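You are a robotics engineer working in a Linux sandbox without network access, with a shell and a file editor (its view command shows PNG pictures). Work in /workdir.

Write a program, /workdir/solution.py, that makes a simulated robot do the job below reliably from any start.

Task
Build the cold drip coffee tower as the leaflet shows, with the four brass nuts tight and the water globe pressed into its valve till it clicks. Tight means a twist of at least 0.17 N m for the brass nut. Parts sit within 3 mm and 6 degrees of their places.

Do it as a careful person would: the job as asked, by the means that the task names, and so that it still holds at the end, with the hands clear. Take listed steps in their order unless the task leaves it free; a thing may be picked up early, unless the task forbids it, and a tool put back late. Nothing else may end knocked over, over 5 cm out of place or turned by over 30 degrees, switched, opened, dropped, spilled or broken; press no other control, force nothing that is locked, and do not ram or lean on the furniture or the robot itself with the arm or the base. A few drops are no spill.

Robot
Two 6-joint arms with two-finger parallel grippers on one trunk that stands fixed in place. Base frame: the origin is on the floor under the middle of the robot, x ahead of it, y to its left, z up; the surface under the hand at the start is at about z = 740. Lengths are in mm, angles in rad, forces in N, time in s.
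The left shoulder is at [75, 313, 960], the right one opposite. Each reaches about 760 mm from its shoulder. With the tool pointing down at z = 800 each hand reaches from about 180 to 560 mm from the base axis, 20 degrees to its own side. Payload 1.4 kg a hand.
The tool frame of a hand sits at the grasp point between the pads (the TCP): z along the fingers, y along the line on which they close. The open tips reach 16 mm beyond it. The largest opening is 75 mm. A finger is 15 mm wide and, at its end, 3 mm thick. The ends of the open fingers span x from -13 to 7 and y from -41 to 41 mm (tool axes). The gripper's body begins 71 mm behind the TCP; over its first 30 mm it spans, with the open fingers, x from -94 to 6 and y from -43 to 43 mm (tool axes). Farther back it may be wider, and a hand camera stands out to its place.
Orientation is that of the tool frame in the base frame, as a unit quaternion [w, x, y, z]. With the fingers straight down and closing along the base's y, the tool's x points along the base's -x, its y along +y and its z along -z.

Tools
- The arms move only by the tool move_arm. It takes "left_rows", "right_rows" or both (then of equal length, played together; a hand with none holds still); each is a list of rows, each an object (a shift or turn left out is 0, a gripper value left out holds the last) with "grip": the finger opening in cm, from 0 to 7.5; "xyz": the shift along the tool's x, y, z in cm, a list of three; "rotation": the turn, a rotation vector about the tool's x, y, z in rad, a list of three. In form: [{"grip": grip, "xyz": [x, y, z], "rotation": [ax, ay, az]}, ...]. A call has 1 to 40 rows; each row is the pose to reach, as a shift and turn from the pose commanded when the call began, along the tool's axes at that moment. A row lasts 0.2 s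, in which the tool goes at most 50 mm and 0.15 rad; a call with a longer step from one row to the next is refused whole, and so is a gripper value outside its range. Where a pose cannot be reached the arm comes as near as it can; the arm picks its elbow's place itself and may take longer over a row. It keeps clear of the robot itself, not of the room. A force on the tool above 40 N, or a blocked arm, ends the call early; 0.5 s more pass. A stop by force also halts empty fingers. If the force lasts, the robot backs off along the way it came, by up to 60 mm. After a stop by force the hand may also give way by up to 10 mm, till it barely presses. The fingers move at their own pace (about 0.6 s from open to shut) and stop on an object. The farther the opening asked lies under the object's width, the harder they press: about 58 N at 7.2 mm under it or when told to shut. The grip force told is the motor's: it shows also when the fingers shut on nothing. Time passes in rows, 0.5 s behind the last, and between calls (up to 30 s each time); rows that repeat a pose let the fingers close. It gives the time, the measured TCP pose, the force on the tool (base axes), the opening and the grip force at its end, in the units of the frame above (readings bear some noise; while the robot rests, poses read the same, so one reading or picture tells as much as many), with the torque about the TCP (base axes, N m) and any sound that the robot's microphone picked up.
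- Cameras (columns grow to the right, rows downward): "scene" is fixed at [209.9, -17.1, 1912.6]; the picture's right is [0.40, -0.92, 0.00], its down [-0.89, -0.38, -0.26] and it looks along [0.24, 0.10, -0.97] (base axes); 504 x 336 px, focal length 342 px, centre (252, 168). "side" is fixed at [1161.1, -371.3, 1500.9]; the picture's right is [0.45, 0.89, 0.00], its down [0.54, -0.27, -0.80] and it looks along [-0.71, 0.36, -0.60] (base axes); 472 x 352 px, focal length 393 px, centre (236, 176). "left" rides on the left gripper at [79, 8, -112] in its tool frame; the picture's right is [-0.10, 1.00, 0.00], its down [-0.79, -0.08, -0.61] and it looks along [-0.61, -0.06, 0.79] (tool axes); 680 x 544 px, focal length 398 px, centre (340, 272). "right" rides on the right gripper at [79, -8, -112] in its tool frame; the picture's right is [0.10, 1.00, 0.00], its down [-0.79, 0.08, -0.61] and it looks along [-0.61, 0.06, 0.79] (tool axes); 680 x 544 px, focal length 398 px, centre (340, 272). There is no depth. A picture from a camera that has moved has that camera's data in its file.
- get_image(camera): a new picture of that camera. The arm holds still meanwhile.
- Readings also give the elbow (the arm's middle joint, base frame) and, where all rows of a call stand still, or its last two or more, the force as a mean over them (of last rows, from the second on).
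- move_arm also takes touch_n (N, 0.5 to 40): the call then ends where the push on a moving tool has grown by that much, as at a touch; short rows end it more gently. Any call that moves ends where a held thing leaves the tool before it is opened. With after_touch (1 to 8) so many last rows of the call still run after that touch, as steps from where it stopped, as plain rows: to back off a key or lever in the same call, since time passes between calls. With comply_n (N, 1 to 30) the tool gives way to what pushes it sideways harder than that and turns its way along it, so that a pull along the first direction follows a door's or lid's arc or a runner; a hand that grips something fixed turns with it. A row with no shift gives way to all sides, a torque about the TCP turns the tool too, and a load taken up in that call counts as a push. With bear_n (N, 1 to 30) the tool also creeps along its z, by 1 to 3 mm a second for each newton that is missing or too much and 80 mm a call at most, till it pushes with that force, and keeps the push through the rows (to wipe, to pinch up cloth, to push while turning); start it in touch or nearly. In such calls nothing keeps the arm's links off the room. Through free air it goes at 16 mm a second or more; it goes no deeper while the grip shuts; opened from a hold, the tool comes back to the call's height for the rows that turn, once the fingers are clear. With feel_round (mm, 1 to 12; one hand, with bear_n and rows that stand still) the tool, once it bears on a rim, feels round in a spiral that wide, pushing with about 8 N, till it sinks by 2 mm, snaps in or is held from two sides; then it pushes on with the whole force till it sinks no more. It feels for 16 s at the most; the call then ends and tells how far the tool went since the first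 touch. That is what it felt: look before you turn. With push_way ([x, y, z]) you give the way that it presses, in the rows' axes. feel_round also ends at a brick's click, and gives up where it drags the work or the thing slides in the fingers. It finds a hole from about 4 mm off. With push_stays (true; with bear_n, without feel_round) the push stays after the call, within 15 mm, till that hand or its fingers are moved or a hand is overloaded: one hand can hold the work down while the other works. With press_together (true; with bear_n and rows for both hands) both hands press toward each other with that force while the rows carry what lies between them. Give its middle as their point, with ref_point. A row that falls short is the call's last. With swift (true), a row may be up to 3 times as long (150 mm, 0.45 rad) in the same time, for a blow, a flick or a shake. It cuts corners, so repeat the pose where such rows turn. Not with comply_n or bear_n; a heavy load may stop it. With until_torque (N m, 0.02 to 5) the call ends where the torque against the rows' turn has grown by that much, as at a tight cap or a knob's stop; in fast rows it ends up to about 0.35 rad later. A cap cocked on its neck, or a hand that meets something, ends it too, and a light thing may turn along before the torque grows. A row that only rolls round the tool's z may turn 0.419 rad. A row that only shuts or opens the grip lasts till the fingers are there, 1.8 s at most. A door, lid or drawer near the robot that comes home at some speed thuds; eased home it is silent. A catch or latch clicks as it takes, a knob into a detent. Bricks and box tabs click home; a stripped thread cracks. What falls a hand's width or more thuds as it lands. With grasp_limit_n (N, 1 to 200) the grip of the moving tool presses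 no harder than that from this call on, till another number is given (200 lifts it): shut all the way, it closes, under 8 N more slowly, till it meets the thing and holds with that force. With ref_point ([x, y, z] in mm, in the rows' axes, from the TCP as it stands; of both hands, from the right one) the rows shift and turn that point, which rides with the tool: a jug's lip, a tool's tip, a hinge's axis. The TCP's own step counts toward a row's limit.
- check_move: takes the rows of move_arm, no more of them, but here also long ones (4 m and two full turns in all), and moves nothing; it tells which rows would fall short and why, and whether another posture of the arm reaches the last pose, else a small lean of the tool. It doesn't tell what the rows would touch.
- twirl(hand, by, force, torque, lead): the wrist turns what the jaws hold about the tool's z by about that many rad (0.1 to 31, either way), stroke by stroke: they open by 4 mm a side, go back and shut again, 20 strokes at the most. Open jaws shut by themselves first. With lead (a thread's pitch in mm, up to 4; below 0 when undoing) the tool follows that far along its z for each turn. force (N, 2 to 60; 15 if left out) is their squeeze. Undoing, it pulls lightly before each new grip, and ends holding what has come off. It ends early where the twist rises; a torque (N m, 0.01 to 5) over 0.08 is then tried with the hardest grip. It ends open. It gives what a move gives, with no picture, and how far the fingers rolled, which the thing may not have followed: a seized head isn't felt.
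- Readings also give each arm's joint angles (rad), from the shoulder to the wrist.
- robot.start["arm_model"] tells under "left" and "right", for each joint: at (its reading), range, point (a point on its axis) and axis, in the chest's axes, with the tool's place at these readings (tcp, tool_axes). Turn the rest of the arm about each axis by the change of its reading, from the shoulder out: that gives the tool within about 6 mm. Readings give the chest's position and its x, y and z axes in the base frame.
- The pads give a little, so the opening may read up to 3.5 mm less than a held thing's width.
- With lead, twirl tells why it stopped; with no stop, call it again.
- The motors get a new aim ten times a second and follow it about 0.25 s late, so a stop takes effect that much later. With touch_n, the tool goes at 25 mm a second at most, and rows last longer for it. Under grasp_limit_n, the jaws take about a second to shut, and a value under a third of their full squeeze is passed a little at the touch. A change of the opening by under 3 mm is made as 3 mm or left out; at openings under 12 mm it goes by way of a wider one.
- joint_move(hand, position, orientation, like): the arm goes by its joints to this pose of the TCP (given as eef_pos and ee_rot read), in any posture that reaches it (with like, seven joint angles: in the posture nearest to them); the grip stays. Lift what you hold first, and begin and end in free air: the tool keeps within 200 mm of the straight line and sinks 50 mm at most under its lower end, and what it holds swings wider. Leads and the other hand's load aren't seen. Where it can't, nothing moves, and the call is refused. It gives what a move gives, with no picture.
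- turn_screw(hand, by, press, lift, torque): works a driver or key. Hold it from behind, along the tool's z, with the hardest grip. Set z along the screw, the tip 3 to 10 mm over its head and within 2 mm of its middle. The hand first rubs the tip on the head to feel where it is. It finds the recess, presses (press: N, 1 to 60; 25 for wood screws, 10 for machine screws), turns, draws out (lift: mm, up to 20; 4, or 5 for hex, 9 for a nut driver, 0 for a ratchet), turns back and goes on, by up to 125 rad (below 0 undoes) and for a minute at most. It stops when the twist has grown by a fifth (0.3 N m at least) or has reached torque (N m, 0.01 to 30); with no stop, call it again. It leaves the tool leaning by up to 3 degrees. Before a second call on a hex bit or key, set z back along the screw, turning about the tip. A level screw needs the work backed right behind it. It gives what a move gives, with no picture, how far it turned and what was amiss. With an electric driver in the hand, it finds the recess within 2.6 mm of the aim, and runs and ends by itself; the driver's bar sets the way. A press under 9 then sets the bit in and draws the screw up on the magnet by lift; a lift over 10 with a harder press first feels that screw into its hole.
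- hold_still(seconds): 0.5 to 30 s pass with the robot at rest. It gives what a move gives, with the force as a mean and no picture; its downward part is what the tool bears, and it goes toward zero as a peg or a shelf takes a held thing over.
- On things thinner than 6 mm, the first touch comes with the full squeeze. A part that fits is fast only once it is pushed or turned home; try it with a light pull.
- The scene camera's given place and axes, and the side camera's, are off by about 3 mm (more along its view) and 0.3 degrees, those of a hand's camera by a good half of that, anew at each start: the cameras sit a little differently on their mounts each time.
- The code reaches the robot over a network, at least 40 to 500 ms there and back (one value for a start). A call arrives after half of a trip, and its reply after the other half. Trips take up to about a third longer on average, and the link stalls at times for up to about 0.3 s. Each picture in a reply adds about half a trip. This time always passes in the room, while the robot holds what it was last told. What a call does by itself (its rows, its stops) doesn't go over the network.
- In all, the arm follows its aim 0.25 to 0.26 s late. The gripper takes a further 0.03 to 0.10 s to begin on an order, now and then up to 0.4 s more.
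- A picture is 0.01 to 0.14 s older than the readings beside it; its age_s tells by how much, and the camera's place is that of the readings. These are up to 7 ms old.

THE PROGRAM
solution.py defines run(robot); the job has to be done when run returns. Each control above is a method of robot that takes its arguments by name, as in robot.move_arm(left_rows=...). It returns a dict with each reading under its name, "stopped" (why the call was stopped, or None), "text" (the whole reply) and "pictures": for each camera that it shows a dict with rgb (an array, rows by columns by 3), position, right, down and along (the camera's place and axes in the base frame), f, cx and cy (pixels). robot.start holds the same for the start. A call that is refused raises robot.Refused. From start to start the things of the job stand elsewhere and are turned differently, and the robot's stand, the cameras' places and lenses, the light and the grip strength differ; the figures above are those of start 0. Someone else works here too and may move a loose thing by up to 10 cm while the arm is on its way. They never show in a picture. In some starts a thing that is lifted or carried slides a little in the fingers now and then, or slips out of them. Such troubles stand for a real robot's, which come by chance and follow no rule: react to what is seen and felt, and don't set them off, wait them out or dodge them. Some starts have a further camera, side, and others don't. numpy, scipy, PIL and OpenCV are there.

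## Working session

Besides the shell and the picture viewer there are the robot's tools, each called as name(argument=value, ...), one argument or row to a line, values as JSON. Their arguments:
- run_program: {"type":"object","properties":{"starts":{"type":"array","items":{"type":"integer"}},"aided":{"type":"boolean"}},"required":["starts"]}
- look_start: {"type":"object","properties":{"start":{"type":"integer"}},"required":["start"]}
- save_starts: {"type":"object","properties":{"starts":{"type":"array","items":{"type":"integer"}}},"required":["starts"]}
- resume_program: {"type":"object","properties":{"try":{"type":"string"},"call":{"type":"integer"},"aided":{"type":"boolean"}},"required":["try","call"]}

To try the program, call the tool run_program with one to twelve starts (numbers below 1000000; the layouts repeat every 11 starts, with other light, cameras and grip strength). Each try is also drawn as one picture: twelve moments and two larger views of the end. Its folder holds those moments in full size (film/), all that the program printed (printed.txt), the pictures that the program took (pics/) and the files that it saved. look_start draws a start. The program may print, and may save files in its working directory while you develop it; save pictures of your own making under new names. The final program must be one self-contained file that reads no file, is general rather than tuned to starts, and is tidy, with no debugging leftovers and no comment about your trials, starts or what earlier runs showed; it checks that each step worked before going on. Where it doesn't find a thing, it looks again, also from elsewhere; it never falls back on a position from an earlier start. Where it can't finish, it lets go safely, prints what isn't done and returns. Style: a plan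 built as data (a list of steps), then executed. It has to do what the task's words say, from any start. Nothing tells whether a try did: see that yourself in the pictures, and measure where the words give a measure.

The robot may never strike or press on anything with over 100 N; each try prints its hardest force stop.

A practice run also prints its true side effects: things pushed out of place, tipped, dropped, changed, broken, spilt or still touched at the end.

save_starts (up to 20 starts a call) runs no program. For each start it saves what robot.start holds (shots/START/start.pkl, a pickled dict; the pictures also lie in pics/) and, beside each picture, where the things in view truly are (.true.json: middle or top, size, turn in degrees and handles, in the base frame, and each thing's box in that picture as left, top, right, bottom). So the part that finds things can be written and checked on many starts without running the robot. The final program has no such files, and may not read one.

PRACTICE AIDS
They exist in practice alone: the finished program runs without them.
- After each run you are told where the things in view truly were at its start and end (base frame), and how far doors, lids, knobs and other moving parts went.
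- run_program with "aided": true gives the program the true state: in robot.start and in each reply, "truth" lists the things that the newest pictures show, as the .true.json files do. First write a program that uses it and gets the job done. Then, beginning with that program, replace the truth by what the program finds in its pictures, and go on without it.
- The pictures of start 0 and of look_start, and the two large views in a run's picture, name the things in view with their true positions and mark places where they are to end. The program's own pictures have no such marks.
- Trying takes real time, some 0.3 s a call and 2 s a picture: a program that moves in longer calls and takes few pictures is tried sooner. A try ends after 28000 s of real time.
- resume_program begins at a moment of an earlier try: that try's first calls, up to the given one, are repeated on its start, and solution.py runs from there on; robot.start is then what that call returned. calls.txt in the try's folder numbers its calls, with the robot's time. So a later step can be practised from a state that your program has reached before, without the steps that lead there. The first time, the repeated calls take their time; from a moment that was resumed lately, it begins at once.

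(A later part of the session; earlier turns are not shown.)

```bash
cd /workdir && cat src/h_find.py src/g_room.py
```

```text
# ---------------------------------------------------------------------------- finding things

LOOSE = ["base", "pillar rack", "glass rack", "shelf", "shelf", "carafe", "lid", "filter", "nut", "nut", "nut", "nut"]
RACKS = {"pillar rack": [(name, (x, y, 19)) for name, y in (("dark pillar", -25), ("pale pillar", 25)) for x in SLOTS],
         "glass rack": [("cup", (-85, 0, 40)), ("valve", (-5, 0, 40, np.pi / 2)), ("globe", (80, 0, 40))]}


def apart(a, b):
    """The level distance between two points."""
    return np.linalg.norm(a[:2] - b[:2])


def worth(world, arm, q, groups, point, radius):
    """How well a hand's camera sees each of these groups of parts around a point, with the joints at q."""
    camera, arms = arm.model.pose(q) @ arm.camera.T, world.other(arm).pieces() + arm.pieces(q)
    seen = [sum(np.sum(cdist([point], world.in_sight(arm.side, part, camera, arms)) < radius) for part in group)
            for group in groups]
    return np.prod(np.add(seen, 1.0) ** (1 / max(len(seen), 1))) / max(np.linalg.norm(camera[:3, 3] - point), 200)


def face(world, arm, groups, point, radius=200, avoid=(), anew=False):
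    """Brings a hand's camera to where it sees groups of parts around a point well. Returns whether there is such a place."""
    obstacles, lens = world.obstacles(arm) + list(avoid), world.views[arm.side]
    radial = np.arctan2(*(point - shoulder(arm.side))[1::-1])
    rng, choices = np.random.default_rng(world.mishaps), []
    for k in range(1200):
        T = hand_pose((0, 0, 0), radial + rng.uniform(-0.9, 0.9), rng.uniform(0, 1.3))
        ray = unit(np.r_[(rng.uniform((140, 70), (540, 200)) - lens.centre) / lens.f, 1])
        T = shifted(T, point - apply(T @ arm.camera.T, ray * rng.uniform(220, 400)))
        q, room = arm.model.solve(T)
        if room > 0.15 and T[0, 3] > 200 and arm.length(q - arm.q) > 120 * anew and arm.clearance([q], obstacles)[0] > 52:
            choices.append((worth(world, arm, q, groups, point, radius) / (1 + np.linalg.norm(q - arm.q) / 6), k, T))
            if len(choices) == 25:
                break
    stay = not anew and arm.clearance([arm.q], obstacles)[0] > 35
    if choices and not (stay and worth(world, arm, arm.q, groups, point, radius) > 0.8 * max(choices)[0]):
        arm.travel(max(choices)[2])
    return bool(choices)


def nearest_arm(world, point):
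    """The nearer arm of those that are free."""
    return min(world.arms.values(), key=lambda arm: (arm.held is not None, apart(point, shoulder(arm.side))))


def lookouts(world, near):
    """Takes pictures of the table, from above and then with the hands around a place, and yields each camera's name."""
    world.park()
    for name in sorted(set(world.cameras) - set(SIDE)):
        world.picture(name)
        yield name
    for spot in sorted(box((380, 580), (-420, -140, 140, 420), (TABLE,)), key=lambda spot: apart(spot, near)):
        arm = nearest_arm(world, spot)
        if face(world, arm, [], spot, anew=True):
            world.look(arm.side)
            yield arm.side


def candidates(world, camera, shape, but=(), tops=()):
    """Places on the table, or on these tops, where a shape's colours show and no known thing is: the best first."""
    view, eye = world.views[camera], world.cameras[camera].pose()
    found = view.sweep(shape, eye, (570, 0), (310, 580))
    for top in tops:
        slab, W = top.shape.solids[0], top.pose()
        found += [(merit, T) for merit, T in view.sweep(shape, eye, W[:2, 3], (125, 125), apply(W, slab.hull.points)[:, 2].max())
                  if slab.distance(apply(inv(W), T[:3, 3] - 3 * UP)) < 0]
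    taken = world.obstacles(but=[*but, *world.furniture])
    return [T for _, T in sorted(found, key=lambda place: -place[0]) if clearances(apply(T, [[8 * UP]]), taken)[0] > 5]


def strays(world, camera, part):
    """Places where a part may have fallen: there the table is covered, but not by anything that is known."""
    view, eye, cell = world.views[camera], world.cameras[camera].pose(), 3.0
    xs, ys = np.arange(world.edge + 9, 780, cell), np.arange(-560, 560, cell)
    points, size = apply(inv(eye), box(xs, ys, [TABLE])), np.ptp(part.shape.skin(), axis=0)
    known = world.obstacles(but=[part, world.table]) + solids(piece for arm in world.arms.values() for piece in arm.pieces())
    known = ~view.inside(view.project(points)) | hidden(points, [(solid, inv(eye) @ T) for solid, T in known])
    known = cv2.dilate(known.reshape(len(xs), len(ys)).astype(np.uint8), np.ones((7, 7)))
    covered = (cv2.blur(view.colour_map("table", eye, xs, ys, TABLE), (3, 3)) < 0.55) & (known == 0)
    count, labels = cv2.connectedComponents(cv2.dilate(covered.astype(np.uint8), np.ones((9, 9))))
    found = []
    for k in range(1, count):
        cells = np.argwhere(covered & (labels == k)).astype(np.float32) * cell
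        (x, y), radius = cv2.minEnclosingCircle(cells)
        if len(cells) > 12 and 0.2 < radius / size.max() < 1.2:
            spot = np.array([xs[0] + x, ys[0] + y, TABLE])
            found.append(at(*(spot + (eye[:3, 3] - spot) * size.min() / 2 / (eye[2, 3] - TABLE))[:2], TABLE))
    return found


def rests(part, T):
    """Guesses at how a part lies at a place: in one of its rests, or else leaning on something."""
    shape, guesses = part.shape, []
    angular = 0 < shape.period < 2 * np.pi or not part.kind.holds
    for lean in part.kind.rests:
        tipped = 0 < lean < np.pi
        for yaw in np.arange(0, 2 * np.pi, np.pi if angular else np.pi / 4) if tipped else [0]:
            guesses.append((-0.12 * (lean > 0), None, T @ at(0, 0, 0, yaw) @ shape.lying(lean), FALLEN if tipped else ON_TABLE))
    return guesses + [(-0.25, None, shifted(T, 8 * UP), LEANING) for _, _, T, _ in guesses[:2] if angular]


def places(world, part):
    """Goes looking for a missed part, and yields rival guesses for each place where it may be."""
    last, middle, stack = part.pose(), part.middle(), [other for other in world.parts if other.root() is part]
    tops = world.all("shelf", "base", *RACKS) if part.name == "nut" else []
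    for carrier, T in [(part.carrier, part.T)] if part.carrier else [part.home, part.bound]:
        if carrier and apart((carrier.pose() @ T)[:3, 3], middle) < 30:
            yield [(0, carrier, T, ASKEW)]
    for count, camera in enumerate(lookouts(world, middle)):
        found = candidates(world, camera, part.shape, [part, *stack], tops)[:6] if part.shape.paints else []
        if len(part.kind.rests) > 1:
            found += [T for T in strays(world, camera, part) if all(apart(T[:3, 3], other[:3, 3]) > 15 for other in found)]
        for T in sorted(found, key=lambda T: apart(T[:3, 3], middle))[:3]:
            turn = yaw_of(inv(last) @ T)
            yield rests(part, T @ at(0, 0, 0, wrap(turn, part.shape.period) - turn) if stack[1:] else T)
        if count == 0 and not part.carrier:
            yield [(0, None, last, ON_TABLE)] + rests(part, at(*middle[:2], TABLE, yaw_of(last)))


def find_knob(valve, shots):
    """Turns the valve about its axis to where these views, with their cameras' poses, show its black knob."""
    poses = [valve.pose() @ at(0, 0, 0, turn) for turn in np.arange(48) * np.pi / 24]
    points = np.array([apply(T, KNOB) for T in poses])
    black = sum(view.likeness("black", eye, points).mean(1) for view, eye in shots)
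    if black.max() > 0.3:
        valve.turn_about(poses[np.argmax(np.roll(black, 1) + black + np.roll(black, -1))])
        valve.loosen([0, 0, 0, 0, 0, 0.1], np.eye(4))


def confirm(world, part, guesses):
    """Looks at a place from two sides and takes the best of the guesses at how a part is there. Returns whether it holds."""
    part.put(*guesses[0][1:])
    arm, shots = nearest_arm(world, part.middle()), []
    for anew in (False, True):
        if face(world, arm, [[part]], part.middle(), anew=anew):
            world.look(arm.side)
            shots.append((world.views[arm.side], arm.camera.pose()))
            guesses = world.likeliest(arm.side, part, guesses, part.kind.least)[:8]
            part.put(*guesses[0][1:])
    note("confirm", part.name, part.middle(), np.degrees(lean_of(part.pose())), [round(float(g[0]), 2) for g in guesses[:4]])
    others = world.obstacles(but=[*world.furniture, *(other for other in world.parts if other.root() is part.root())])
    part.doubted = guesses[0][0] < 1.6 * part.kind.least or clearances(np.array([[part.middle()]]), others)[0] < 0
    if not part.doubted:
        if part.name == "valve":
            find_knob(part, shots)
        world.observe(arm.side, part)
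    return not part.doubted


def refind(world, part):
    last = part.carrier, part.T, ASKEW if part.carrier else ON_TABLE
    for guesses in places(world, part):
        if confirm(world, part, guesses):
            part.fitted &= part.carrier is last[0]
            return
        part.put(*last)
    raise Trouble(f"the {part.name} is nowhere to be seen")


def glance(world):
    """Makes sure, from above, that the table is not bare where a loose thing should stand."""
    world.picture("scene")
    for part in world.parts:
        if part.carrier is None and part.name not in RACKS and part.shape.paints and lean_of(part.pose()) < 0.2:
            points = apply(part.pose(), part.shape.paints[0][1])
            if world.views["scene"].likeness("table", world.cameras["scene"].pose(), points).mean() > 0.3:
                raise part.missed()


def take_stock(world):
    """Follows up the things that are missed, or that the scene camera shows to have been moved on the table."""
    for arm in world.arms.values():
        arm.back_off()
    world.park()
    world.picture("scene")
    for part in world.parts:
        if part.carrier is None and part.kind.holds and part.shape.paints:
            found = candidates(world, "scene", part.shape, [part])
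            part.doubted |= 18 < min((apart(T[:3, 3], part.middle()) for T in found), default=0) < 130
    for part in world.parts:
        if part.doubted:
            refind(world, part)


def survey(world):
    """Finds everything on the table."""
    unknown = Solid(box((280, 1000), (-600, 600), (TABLE, TABLE + 175)))
    world.furniture[2:] = [unknown]
    missing = list((Counter(LOOSE) - Counter(part.name for part in world.parts)).elements())
    for camera in lookouts(world, SITE):
        for name in list(missing):
            for T in candidates(world, camera, KINDS[name].shape)[:1]:
                part = world.add(name, None, T, ON_TABLE)
                for rider, spot in RACKS.get(name, ()):
                    world.add(rider, part, at(*spot), IN_RACK)
                world.observe(camera, part)
                part.loosen(ON_TABLE * (0.7 if name in RACKS else 0.2))
                missing.remove(name)
        if not missing:
            break
    else:
        raise Trouble(f"a {missing[0]} is nowhere to be seen")
    world.edge = world.views["scene"].table_edge(world.cameras["scene"].pose())
    behind = max(shelf.points()[:, 0].max() for shelf in world.all("shelf")) + 15
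    leaflet = np.vstack([box((behind, 1100), (80, 600), (TABLE,)), box((behind + 90, 1100), (80, 600), (1050,))])
    world.furniture[2:] = [Solid(leaflet)]


def calibrate(world):
    """Lets each hand learn its errors from a few views, and checks from close by what those have not shown well."""
    seen = []
    for side, names in (("left", ("base", "pillar rack", "shelf")), ("right", ("base", "glass rack", "lid"))):
        arm = world.arms[side]
        for name in names:
            mark = world.all(name)[0]
            face(world, arm, [[mark]], mark.middle())
            small = [part for part in world.parts if not part.kind.landmark and len(world.in_sight(side, part)) > 30]
            seen += world.look(side, *small)
            mark.doubted |= mark not in seen
    for part in world.all("shelf", "carafe", "filter", "lid"):
        if seen.count(part) < 2:
            confirm(world, part, [(0, None, part.pose(), ON_TABLE)])
    take_stock(world)


# ---------------------------------------------------------------------------------- the room

# Spreads of a shift and a turn.
ON_TABLE = np.array([9, 9, 0.15, 0.001, 0.001, 0.06])
FALLEN = np.array([9, 9, 0.7, 0.02, 0.02, 0.22])
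LEANING = np.array([9, 9, 7, 0.1, 0.1, 0.06])
NUDGED = np.array([0.7, 0.7, 0, 0, 0, 0.005])
SEATED = np.array([0.5, 0.5, 0.4, 0.004, 0.004, 0.01])
ASKEW = np.array([3, 3, 5, 0.05, 0.05, 0.05])
IN_RACK = np.array([0.5, 0.5, 0.2, 0.006, 0.006, 0.02])
IN_HAND = np.array([0.8, 0.4, 0.8, 0.008, 0.02, 0.008])
SLID = np.array([0.8, 0.8, 1.6, 0.022, 0.022, 0.008])
FLOOR = np.diag(np.square([0.12, 0.12, 0.12, 0.001, 0.001, 0.001]))


class World:
    """The robot, its cameras and the things on the table."""

    def __init__(self, robot):
        self.robot, self.belief, self.parts, self.mishaps = robot, Belief(), [], 0
        self.arms = {side: Arm(self, side) for side in SIDE}
        self.views = {name: View(picture) for name, picture in robot.start["pictures"].items()}
        self.cameras = {name: self.arms[name].camera if name in SIDE else
                        Body(self.belief, name, None, None, view.place, [3, 3, 5] + [0.005] * 3)
                        for name, view in self.views.items()}
        self.table = Solid(box((-200, 1500), (-1200, 1200), (TABLE - 300, TABLE)))
        self.furniture = [self.table, Solid(box((-100, 115), (-420, 420), (TABLE, 1010)))]
        self.edge = None
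        for arm in self.arms.values():
            arm.read(robot.start)

    def call(self, name, **arguments):
        reply = getattr(self.robot, name)(**arguments)
        for arm in self.arms.values() if "left_eef_pos" in reply else ():
            arm.read(reply)
        return reply

    def add(self, name, carrier, T, sigma):
        self.parts.append(Part(self.belief, name, carrier, T, sigma))
        return self.parts[-1]

    def all(self, *names):
        return [part for part in self.parts if part.name in names]

    def other(self, arm):
        return next(other for other in self.arms.values() if other is not arm)

    def loaded_arm(self):
        return next((arm for arm in self.arms.values() if arm.held), None)

    def park(self):
        for arm in sorted(self.arms.values(), key=lambda arm: -arm.pose()[2, 3]):
            arm.park()

    def obstacles(self, arm=None, but=()):
        """Solids with their poses; with an arm, those that it could hit, the other arm among them."""
        pieces = [(part.shape, part.pose()) for part in self.parts if part not in but and not (arm and part is arm.held)]
        pieces += self.other(arm).pieces() if arm else []
        return [(solid, np.eye(4)) for solid in self.furniture if solid not in but] + solids(pieces)

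    def screens(self, camera, part, arms=None):
        """What may hide a part from a camera at this pose; arms, if given, are their pieces."""
        pieces = [(other.shape, other.pose()) for other in self.parts if other is not part]
        pieces += arms or [piece for arm in self.arms.values() for piece in arm.pieces()]
        back = inv(camera)
        middle = apply(back, part.middle())
        size = np.linalg.norm(part.points() - part.middle(), axis=1).max() + 40
        screens = [(solid, back @ T) for solid, T in solids(pieces) if solid.opaque]
        points = np.array([apply(T, solid.middle) for solid, T in screens])
        shares = np.clip(points @ middle / (middle @ middle), 0, 1)
        apart = np.linalg.norm(points - np.outer(shares, middle), axis=1) - shares * size
        return [screen for screen, gap in zip(screens, apart) if gap < screen[0].radius]

    def in_sight(self, name, part, camera=None, arms=None):
        """The points along a part's edges that a camera should see."""
        camera = self.cameras[name].pose() if camera is None else camera
        edges = self.views[name].visible(part.shape, inv(camera) @ part.pose(), self.screens(camera, part, arms))
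        return apply(part.pose(), edges[:, :3])

    def picture(self, name):
        self.views[name] = View(self.call("get_image", camera=name)["pictures"][name], self.views[name])

    def seek(self, name, part, least):
        """Looks for a part in a camera's last picture. Returns the fit, if it scores enough, and how it depends on the filter's state."""
        camera, W = self.cameras[name], part.pose()
        H = adjoint(inv(W)) @ (part.jacobian() - camera.jacobian())
        screens = self.screens(camera.pose(), part)
        fit = self.views[name].search(part.shape, inv(camera.pose()) @ W, H @ self.belief.P @ H.T + FLOOR, screens)
        report(self.views[name], camera, part, fit, screens)
        return (fit if fit and fit.score >= least and fit.surprise < 40 else None), H

    def scores(self, names, part):
        return [fit.score if fit else 0.0 for fit, _ in (self.seek(name, part, 0) for name in names)]

    def observe(self, name, part, least=0.0):
        """Looks for a part in a camera's last picture and lets the filter learn from it. Returns whether it was found."""
        fit, H = self.seek(name, part, max(least, part.kind.least))
        if not fit:
            return False
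        ray = fit.points.mean(0) - inv(fit.X)[:3, 3]
        size = np.sqrt(np.linalg.eigvalsh(np.cov(fit.points.T))[1] + 1)
        depth = np.r_[ray * np.linalg.norm(ray) / self.views[name].f * 0.15 / size, 0, 0, 0]
        share = min(1.0, 60 / len(fit.points))
        self.belief.update(H, fit.info * share, fit.pull * share, FLOOR + np.outer(depth, depth))
        return True

    def make_out(self, names, part):
        """Observes a part if the first of these cameras, or all of them together, show it well enough. Returns whether they do."""
        scores = self.scores(names, part)
        return bool(max(scores[0], np.mean(scores)) >= part.kind.least and sum(self.observe(name, part) for name in names))

    def look(self, name, *wanted, but=None):
        """Takes a picture, gets its bearings from the large things in it, and returns the parts that it found."""
        self.picture(name)
        marks = [part for part in self.parts if part.kind.landmark and part not in (*wanted, but)
                 and not part.root().doubted and not part.doubted and not isinstance(part.carrier, ArmModel)]
        marks = sorted(((len(self.in_sight(name, part)), part) for part in marks), key=lambda mark: -mark[0])
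        return [part for count, part in marks[:5] if count > 60 and self.observe(name, part, 0.52)] + \
               [part for part in wanted if self.observe(name, part)]

    def likeliest(self, name, part, guesses, least):
        """Tries rival guesses at a part's place on a camera's last picture, and returns them bettered, the best first.

        A guess is its score so far, a carrier, a pose on it, and that pose's spread.
        """
        before, tried = (part.carrier, part.T, self.belief.P.copy()), []
        for score, carrier, T, sigma in guesses:
            part.put(carrier, T, sigma)
            fit = self.seek(name, part, least)[0]
            if fit:
                score, T = score + fit.score - 0.004 * fit.surprise, T @ exp(self.belief.P[part.span, part.span] @ fit.tug)
            tried.append((score, carrier, T, sigma))
        part.carrier, part.T, self.belief.P = before
        return sorted(tried, key=lambda guess: -guess[0])
```

```bash
cd /workdir && cat src/e_world.py src/f_arm.py
```

```text
# -------------------------------------------------------------------- what is where: the filter

class Belief:
    """An error-state Kalman filter over everything whose pose is uncertain."""

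    def __init__(self):
        self.P, self.members = np.zeros((0, 0)), []

    def enrol(self, member, sigma):
        n = len(self.P)
        self.P = np.pad(self.P, (0, len(sigma)))
        self.members.append(member)
        span = slice(n, n + len(sigma))
        self.loosen(span, np.diag(sigma))
        return span

    def forget(self, span):
        self.P[span, :] = self.P[:, span] = 0

    def loosen(self, span, root):
        self.P[span, span] += root @ root.T

    def update(self, H, info, pull, floor):
        """Takes in a measurement of H x given in information form; floor is its least covariance."""
        spread = H @ self.P @ H.T + floor
        gain = self.P @ H.T @ np.linalg.inv(np.eye(len(H)) + info @ spread)
        change = gain @ pull
        self.P = self.P - gain @ info @ H @ self.P
        self.P = (self.P + self.P.T) / 2
        for member in self.members:
            member.correct(change[member.span])


class Body:
    """A rigid thing, posed in the frame of what carries it (None: the room)."""

    def __init__(self, belief, name, shape, carrier, T, sigma):
        self.belief, self.name, self.shape, self.carrier, self.T = belief, name, shape, carrier, T
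        self.span = belief.enrol(self, sigma)

    def pose(self):
        return self.carrier.pose() @ self.T if self.carrier else self.T

    def jacobian(self):
        H = self.carrier.jacobian() if self.carrier else np.zeros((6, len(self.belief.P)))
        H[:, self.span] += adjoint(self.pose())
        return H

    def correct(self, change):
        self.T = self.T @ exp(change)

    def put(self, carrier, T, sigma, frame=None):
        """Hands the body to a carrier, with a fresh spread."""
        self.carrier, self.T = carrier, T
        self.belief.forget(self.span)
        self.loosen(sigma, frame)

    def loosen(self, sigma, frame=None):
        """Adds doubt along the room's axes, or along those of a frame that is given in the body's own."""
        frame = pose(self.pose()[:3, :3].T, 0) if frame is None else frame
        self.belief.loosen(self.span, adjoint(frame) * sigma)

    def turn_about(self, W):
        """Takes another pose in the room that looks the same."""
        change, P = inv(self.pose()) @ W, self.belief.P
        self.T, A = self.T @ change, adjoint(inv(change))
        P[self.span, :] = A @ P[self.span, :]
        P[:, self.span] = P[:, self.span] @ A.T


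class Part(Body):
    """A thing on the table. It keeps the grips that were tried on it, where it was taken from and where it is bound."""

    def __init__(self, belief, name, carrier, T, sigma):
        super().__init__(belief, name, KINDS[name].shape, carrier, T, sigma)
        self.kind, self.fitted, self.doubted, self.tried = KINDS[name], False, False, []
        self.home = self.bound = carrier, T

    def points(self):
        return apply(self.pose(), self.shape.skin())

    def middle(self):
        points = self.points()
        return (points.min(0) + points.max(0)) / 2

    def root(self):
        """The lowest part of the stack that this one is in."""
        return self.carrier.root() if isinstance(self.carrier, Part) else self

    def missed(self):
        """Puts the part's place in doubt, and returns the trouble to raise."""
        self.doubted = self.root().doubted = True
        return Trouble(f"the {self.name} is not where it should be")


class ArmModel:
    """Where an arm truly is for its readings: joint offsets, play, sag, and the seat of its shoulder."""

    OFFSET = np.array([0.015, 0.015, 0.02, 0.06, 0.04, 0.025])
    PLAY = np.array([0.0015, 0.0015, 0.002, 0.003, 0.003, 0.004])
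    SAG = np.array([0.0, 0.006, 0.008, 0.012, 0.012, 0.0])
    SEAT = np.array([14.0, 10.0, 8.0, 0.006, 0.006, 0.001])

    def __init__(self, belief, side):
        self.belief, self.side, self.errors = belief, side, np.zeros(24)
        self.span = belief.enrol(self, np.r_[self.OFFSET, self.PLAY, self.SAG, self.SEAT])
        self.q = None

    def correct(self, change):
        self.errors += change

    def moved_to(self, q):
        """New readings; what was learnt about the play fades with the way that the joints have gone."""
        if self.q is not None:
            keep = np.exp(-np.abs(q - self.q) / 0.25 - np.linalg.norm(q - self.q) / 0.8)
            play, P = slice(self.span.start + 6, self.span.start + 12), self.belief.P
            self.errors[6:12] *= keep
            P[play, :] *= keep[:, None]
            P[:, play] *= keep
            self.belief.loosen(play, np.diag(self.PLAY * np.sqrt(1 - keep ** 2)))
        self.q = q

    def levers(self, q):
        """The lever of the hand's weight about each joint, in units of 300 mm."""
        F = frames(self.side, q)
        hand, (x, y, _) = apply(F[6], -0.5 * HAND), axes(self.side, F).T
        dx, dy, _ = np.array([hand - T[:3, 3] for T in F[:6]]).T
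        return (y * dx - x * dy) / 300

    def joint_errors(self, q):
        return self.errors[:6] + self.errors[6:12] + self.errors[12:18] * self.levers(q)

    def seat(self):
        T = pose(np.eye(3), shoulder(self.side))
        return T @ exp(self.errors[18:]) @ inv(T)

    def frames(self, q=None):
        q = self.q if q is None else q
        seat = self.seat()
        return [seat @ T for T in frames(self.side, q + self.joint_errors(q))]

    def pose(self, q=None):
        return self.frames(q)[-1]

    def jacobian(self):
        S = adjoint(self.seat()) @ screws(self.side, self.q + self.joint_errors(self.q))
        H = np.zeros((6, len(self.belief.P)))
        H[:, self.span] = np.c_[S, S, S * self.levers(self.q), adjoint(self.seat() @ pose(np.eye(3), shoulder(self.side)))]
        return H

    def solve(self, T):
        """The readings at which the tool is truly at T, and the room that is left there."""
        q, room = inverse(self.side, inv(self.seat()) @ T)
        reading = q - self.joint_errors(q)
        return reading, min(room, inverse(self.side, forward(self.side, reading))[1])

# dbg{

def report(*what):
    pass


def note(*what):
    pass
# }dbg


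# ---------------------------------------------------------------------------------- the arms

def clearances(points, obstacles):
    """For each row of points, a lower bound of its distance from the obstacles, up to 60 mm."""
    size = min(points.shape[1], 24)
    groups = points[:, np.minimum(np.arange(-(-points.shape[1] // size) * size), points.shape[1] - 1)].reshape(-1, size, 3)
    middles = groups.mean(1)
    spans = np.linalg.norm(groups - middles[:, None], axis=2).max(1)
    balls = np.array([np.r_[apply(T, solid.middle), solid.radius] for solid, T in obstacles]).reshape(-1, 4)
    near = cdist(balls[:, :3], middles) < balls[:, 3:] + spans + 60
    least = np.full(len(groups), 60.0)
    for k in np.flatnonzero(near.any(1)):
        solid, back, which = obstacles[k][0], inv(obstacles[k][1]), np.flatnonzero(near[k])
        which = which[solid.distance(apply(back, middles[which])) < spans[which] + least[which]]
        least[which] = np.minimum(least[which], solid.distance(apply(back, groups[which])).min(1))
    return least.reshape(len(points), -1).min(1)


def solids(pieces):
    return [(solid, T) for shape, T in pieces for solid in shape.solids]


def between(A, B, share):
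    return pose(A[:3, :3] @ exp(share * log(inv(A) @ B))[:3, :3], A[:3, 3] + share * (B[:3, 3] - A[:3, 3]))


class Arm:
    """Moves one arm. Poses are true ones; joint vectors are readings, which lie off the command under load."""

    FRICTION = np.array([4.4, 12.0, 9.0, 8.0, 6.8, 6.8]) / 1000
    STIFFNESS = np.array([80.0, 80, 80, 10, 10, 10]) * 1000
    LEVER = np.array([450.0, 450, 400, 300, 220, 150])
    MARGIN, CRUISE = 28.0, TABLE + 120

    def __init__(self, world, side):
        self.world, self.side, self.model = world, side, ArmModel(world.belief, side)
        self.camera = Body(world.belief, side, None, self.model, mount(side), [1.2] * 3 + [0.003] * 3)
        self.fingers, self.palm, self.wrist = {s: finger_shape(s) for s in (1, -1)}, palm_shape(side), wrist_shape()
        self.links = link_shape((0, 0, 0), (0, 0, UPPER_ARM)), link_shape((-30, 0, 0), FOREARM)
        self.held = self.hold = self.command = None
        self.in_step, self.parked, self.bias = False, False, np.zeros(6)

    def read(self, reply):
        q = np.delete(reply[self.side + "_joint angles"], 2)
        tcp, S = forward(self.side, q)[:3, 3], screws(self.side, q)
        J = S[:3] + np.cross(S[3:].T, tcp).T
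        self.model.moved_to(q + J.T @ np.linalg.solve(J @ J.T + 1e5 * np.eye(3), reply[self.side + "_eef_pos"] - tcp))
        self.opening, self.force = reply[self.side + "_gripper_width"], np.array(reply[self.side + "_ft_force"])
        self.torque = np.array(reply[self.side + "_torque"])

    @property
    def q(self):
        return self.model.q

    def pose(self):
        return self.model.pose()

    def pieces(self, q=None, opening=None):
        """The shapes of the arm, from the shoulder out, with their poses."""
        F, half = self.model.frames(q), (self.opening if opening is None else opening) / 2
        return [(self.links[0], F[1]), (self.links[1], F[2]), (self.wrist, F[3]), (self.palm, F[6])] + \
               [(finger, F[6] @ at(0, s * half, 0)) for s, finger in self.fingers.items()]

    def clearance(self, qs, obstacles, opening=None, load=None, which=np.s_[1:]):
        """How far pieces of the arm and its load (a shape and its pose in the tool frame) stay from the obstacles."""
        rows = []
        for q in qs:
            pieces = self.pieces(q, opening)
            pieces = pieces[which] + ([(load[0], pieces[3][1] @ load[1])] if load else [])
            rows.append(np.vstack([apply(T, shape.skin()) for shape, T in pieces]))
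        return clearances(np.array(rows), obstacles)

    def length(self, steps):
        """About how far the hand goes with these changes of the joints."""
        return np.linalg.norm(steps * self.LEVER, axis=-1)

    def detours(self, ends, spread, rng):
        """Random postures over and beside the way between two, the nearest first. A load stays over the table."""
        tools = [forward(self.side, q) for q in ends]
        xs, ys = np.array([T[:2, 3] for T in tools]).T
        near, far = min(self.world.edge + 35 if self.held else 200, xs.min() - 1), xs.max() + 30
        poses = []
        for k, share in enumerate(np.r_[[0, 0, 1, 1] * 6, np.clip(rng.uniform(-0.2, 1.2, 50), 0, 1)]):
            T = forward(self.side, ends[0] + (ends[1] - ends[0]) * share)
            stray = spread * rng.uniform((-200, -130, 0, 0, -0.5, 0), (40, 130, 0, 0, 0.3, 0)) * (k % 2)
            poses.append(shifted(T, stray[:3] + spread * rng.uniform(0, 240) * UP) @ exp(stray * (0, 0, 0, 1, 1, 1)))
        solutions = [inverse(self.side, T) for T in poses if near < T[0, 3] < far and abs(T[1, 3]) < max(480, *abs(ys)) + 1]
        return sorted((q for q, room in solutions if room > 0.06), key=lambda q: self.length(q - ends).sum())

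    def over(self, q, obstacles, load):
        """The posture straight over a low one from which the hand can pass over loose things, if there is room for it."""
        T = self.model.pose(q)
        above, room = self.model.solve(shifted(T, (self.CRUISE - T[2, 3]) * UP))
        gaps = self.clearance(np.linspace(q, above, 5), obstacles, load=load)
        return above if T[2, 3] < self.CRUISE - 15 and room > 0.04 and gaps.min() > min(gaps[0] - 3, self.MARGIN) else q

    def route(self, goal, rounds):
        """Waypoints from here to the goal that keep clear of everything; None if none are found."""
        obstacles, load = self.world.obstacles(self), self.held and (self.held.shape, self.held.T)
        ends = np.array([self.over(q, obstacles, load) for q in (self.q, goal)])
        slack, margin = self.clearance(ends, obstacles, load=load) - 3, self.MARGIN

        def clear(a, b):
            qs = np.linspace(a, b, int(self.length(b - a) / 18) + 4)
            away = self.length(qs[:, None] - ends)
            needed = np.minimum((slack + 0.1 * np.maximum(away - 100, 0.3 * away)).min(1), margin)
            return all((self.clearance(qs[k::4], obstacles, load=load) >= needed[k::4]).all() for k in (2, 0, 1, 3))

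        def shortened(way):
            skip = next((k for k in range(len(way) - 1, 1, -1) if clear(way[0], way[k])), 1)
            return way if len(way) < 3 else way[:1] + shortened(way[skip:])

        if clear(*ends):
            return [self.q, *ends, goal]
        trees, rng = ([[ends[0]]], [[ends[1]]]), np.random.default_rng(self.world.mishaps)
        for spread, leeway in ((0.4, 0), (0.7, 0), (1, 0), (1, 0), (1.3, 6), (1, 11), (1.3, 16))[:rounds]:
            margin = self.MARGIN - leeway
            for q in self.detours(ends, spread, rng):
                if self.clearance([q], obstacles, load=load)[0] > margin:
                    nearest = [sorted(tree, key=lambda way: self.length(way[-1] - q))[:2] for tree in trees]
                    ways = [next((way + [q] for way in near if clear(way[-1], q)), None) for near in nearest]
                    if all(ways):
                        return [self.q, *shortened(ways[0] + ways[1][-2::-1]), goal]
                    for tree, way in zip(trees, ways):
                        tree += [way] if way else []
        return None

    def send(self, commands, grip=None, **options):
        """Plays joint commands as rows, one for each (more where a step is too long), with one opening or one each."""
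        steps, last, pace = [], self.command, 3 if options.get("swift") else 1
        for q, opening in zip(commands, np.broadcast_to(grip, len(commands))):
            step = log(inv(forward(self.side, last)) @ forward(self.side, q))
            n = int(max(np.linalg.norm(step[:3]) / 44, np.linalg.norm(step[3:]) / 0.135) / pace) + 1
            steps += [(k, opening) for k in np.linspace(last, q, n + 1)[1:]]
            last = q
        for first in range(0, len(steps), 40):
            back, rows = inv(forward(self.side, self.command)), []
            for self.command, opening in steps[first:first + 40]:
                x = log(back @ forward(self.side, self.command))
                rows.append({"xyz": (x[:3] / 10).tolist(), "rotation": x[3:].tolist()})
                if opening is not None:
                    rows[-1]["grip"] = float(np.clip(opening, 0, 75)) / 10
            reply = self.world.call("move_arm", **{self.side + "_rows": rows}, **options)
            if reply["stopped"] or "out of reach" in reply["text"]:
                note("STOP", self.side, reply["stopped"], self.opening, self.force, reply.get("heard"))
                self.command, self.in_step = self.q, False
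                break
        if self.held and self.opening < self.hold.width - 6:
            part, self.held = self.held, None
            part.put(None, at(*part.middle()[:2], TABLE, yaw_of(part.pose())), ON_TABLE)
            part.doubted = True
            raise Trouble(f"the {part.name} slipped from the fingers")
        return reply

    def synchronise(self):
        """After a stop the robot's own command is unknown; this sets it to where the arm stands."""
        if not self.in_step:
            self.command, T = self.q, forward(self.side, self.q)
            with contextlib.suppress(self.world.robot.Refused):
                self.world.call("joint_move", hand=self.side, position=T[:3, 3].tolist(), like=np.insert(self.q, 2, 0).tolist(),
                                orientation=np.roll(Rotation.from_matrix(T[:3, :3]).as_quat(), 1).tolist())
            self.in_step = True

    def holding(self, q, push=(0, 0, 0), twist=0.0):
        """The command that holds the joints at q, with the load, while the load or the fingertips push and twist."""
        point, weight = (self.held.T[:3, 3], self.held.kind.weight) if self.held else (TIPS, 0)
        return q + self.bias + self.give(q, point, weight * UP + push, twist)

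    def give(self, q, point, force, twist=0.0):
        """How far the joints lag when a point of the tool exerts a force and a twist about the vertical."""
        true = q + self.model.joint_errors(q)
        moment = np.cross(apply(forward(self.side, true), point), force) + twist * UP
        return screws(self.side, true).T @ np.r_[force, moment] / self.STIFFNESS

    def leading(self, start, qs, push=(0, 0, 0), twist=0.0):
        """Commands that lead the joints through these readings, going beyond them by what the friction takes."""
        trail, commands = start, []
        for q in qs:
            trail = np.clip(trail, q - 0.002, q + 0.002)
            commands.append(self.holding(q, push, twist) + self.FRICTION * (q - trail) / 0.002)
        return commands + commands[-1:]

    def follow(self, qs, push=(0, 0, 0), **options):
        start = self.q
        reply = self.send(self.leading(start, qs, push), **options)
        if not np.any(push) and not reply["stopped"]:
            self.bias += 0.2 * np.clip(qs[-1] - self.q, -0.01, 0.01) * (np.abs(qs[-1] - start) > 0.02)
        return reply

    def shake(self, T, push=(0, 0, 0), twist=0.0):
        """Rocks the joints, less and less, so that their friction lets them come to rest at a pose."""
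        command, rock = self.holding(self.reach(T), push, twist), self.FRICTION * (1, 1, -1, -1, -1, 1)
        self.send([command] + [command + rock * size * (-1) ** k for k, size in enumerate(np.linspace(2.1, 1, 8))] + [command])

    def settle(self, T, point, within=0.7):
        """Brings a point of the tool to its place in free air as exactly as the joints allow."""
        for _ in range(3):
            self.shake(T)
            miss = apply(self.pose(), point) - apply(T, point)
            if np.linalg.norm(miss * (1, 1, 0.4)) < within:
                return
            self.bias += 0.6 * np.clip(self.reach(T) - self.q, -0.02, 0.02)

    def reach(self, T):
        q, room = self.model.solve(T)
        if room < 0.02:
            raise Trouble(f"a place is beyond the {self.side} arm")
        return q

    def travel(self, T, **options):
        """Goes to a pose through free air; the other arm makes way if it has to."""
        goal, other, way = self.reach(T), self.world.other(self), None
        if not other.parked and self.clearance([goal], solids(other.pieces()))[0] > 50:
            way = self.route(goal, 2)
        if way is None:
            other.park()
        self.ride(way or self.route(goal, 7), **options)

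    def park(self):
        """Takes an empty hand to the side, out of the other arm's way and out of the scene camera's view."""
        if not (self.parked or self.held):
            s = SIDE[self.side]
            self.ride(self.route(self.reach(hand_pose((215, -s * 500, 1020), -s * 0.9, 0.35)), 7))
            self.parked = True

    def ride(self, way, **options):
        if way is None:
            raise Trouble(f"no clear way for the {self.side} arm")
        self.synchronise()
        self.parked, qs = False, []
        for a, b in zip(way, way[1:]):
            n = int(self.length(b - a) / 45) + 3 * bool(np.any(a != b))
            qs += [a + (b - a) * (1 - np.cos(np.pi * k / n)) / 2 for k in range(1, n + 1)]
        if self.follow(qs, **options)["stopped"]:
            raise Trouble(f"the {self.side} arm was stopped on its way")

    def line(self, *poses, step=12.0, **options):
        """Moves the tool along straight lines, by so many mm a row."""
        qs, A = [], self.pose()
        for B in poses:
            x = log(inv(A) @ B)
            n = int(max(np.linalg.norm(x[:3]), 150 * np.linalg.norm(x[3:])) / step) + 1
            qs += [self.reach(between(A, B, k / n)) for k in range(1, n + 1)]
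            A = B
        return self.follow(qs, **options)

    def rise(self, height, **options):
        self.synchronise()
        return self.line(shifted(self.pose(), height * UP), **options)

    def back_off(self):
        """After a mishap, renews the hold on a load, or else frees the fingers from whatever they are at."""
        if self.held:
            self.grip(0)
        elif self.clearance([self.q], self.world.obstacles(self), which=np.s_[4:])[0] < 12:
            self.grip(self.opening + 12)
            self.rise(25, step=6)

    def grip(self, opening):
        """Moves the fingers while the joints are at ease."""
        self.synchronise()
        return self.send([self.holding(self.q)] * 3, grip=opening)
```

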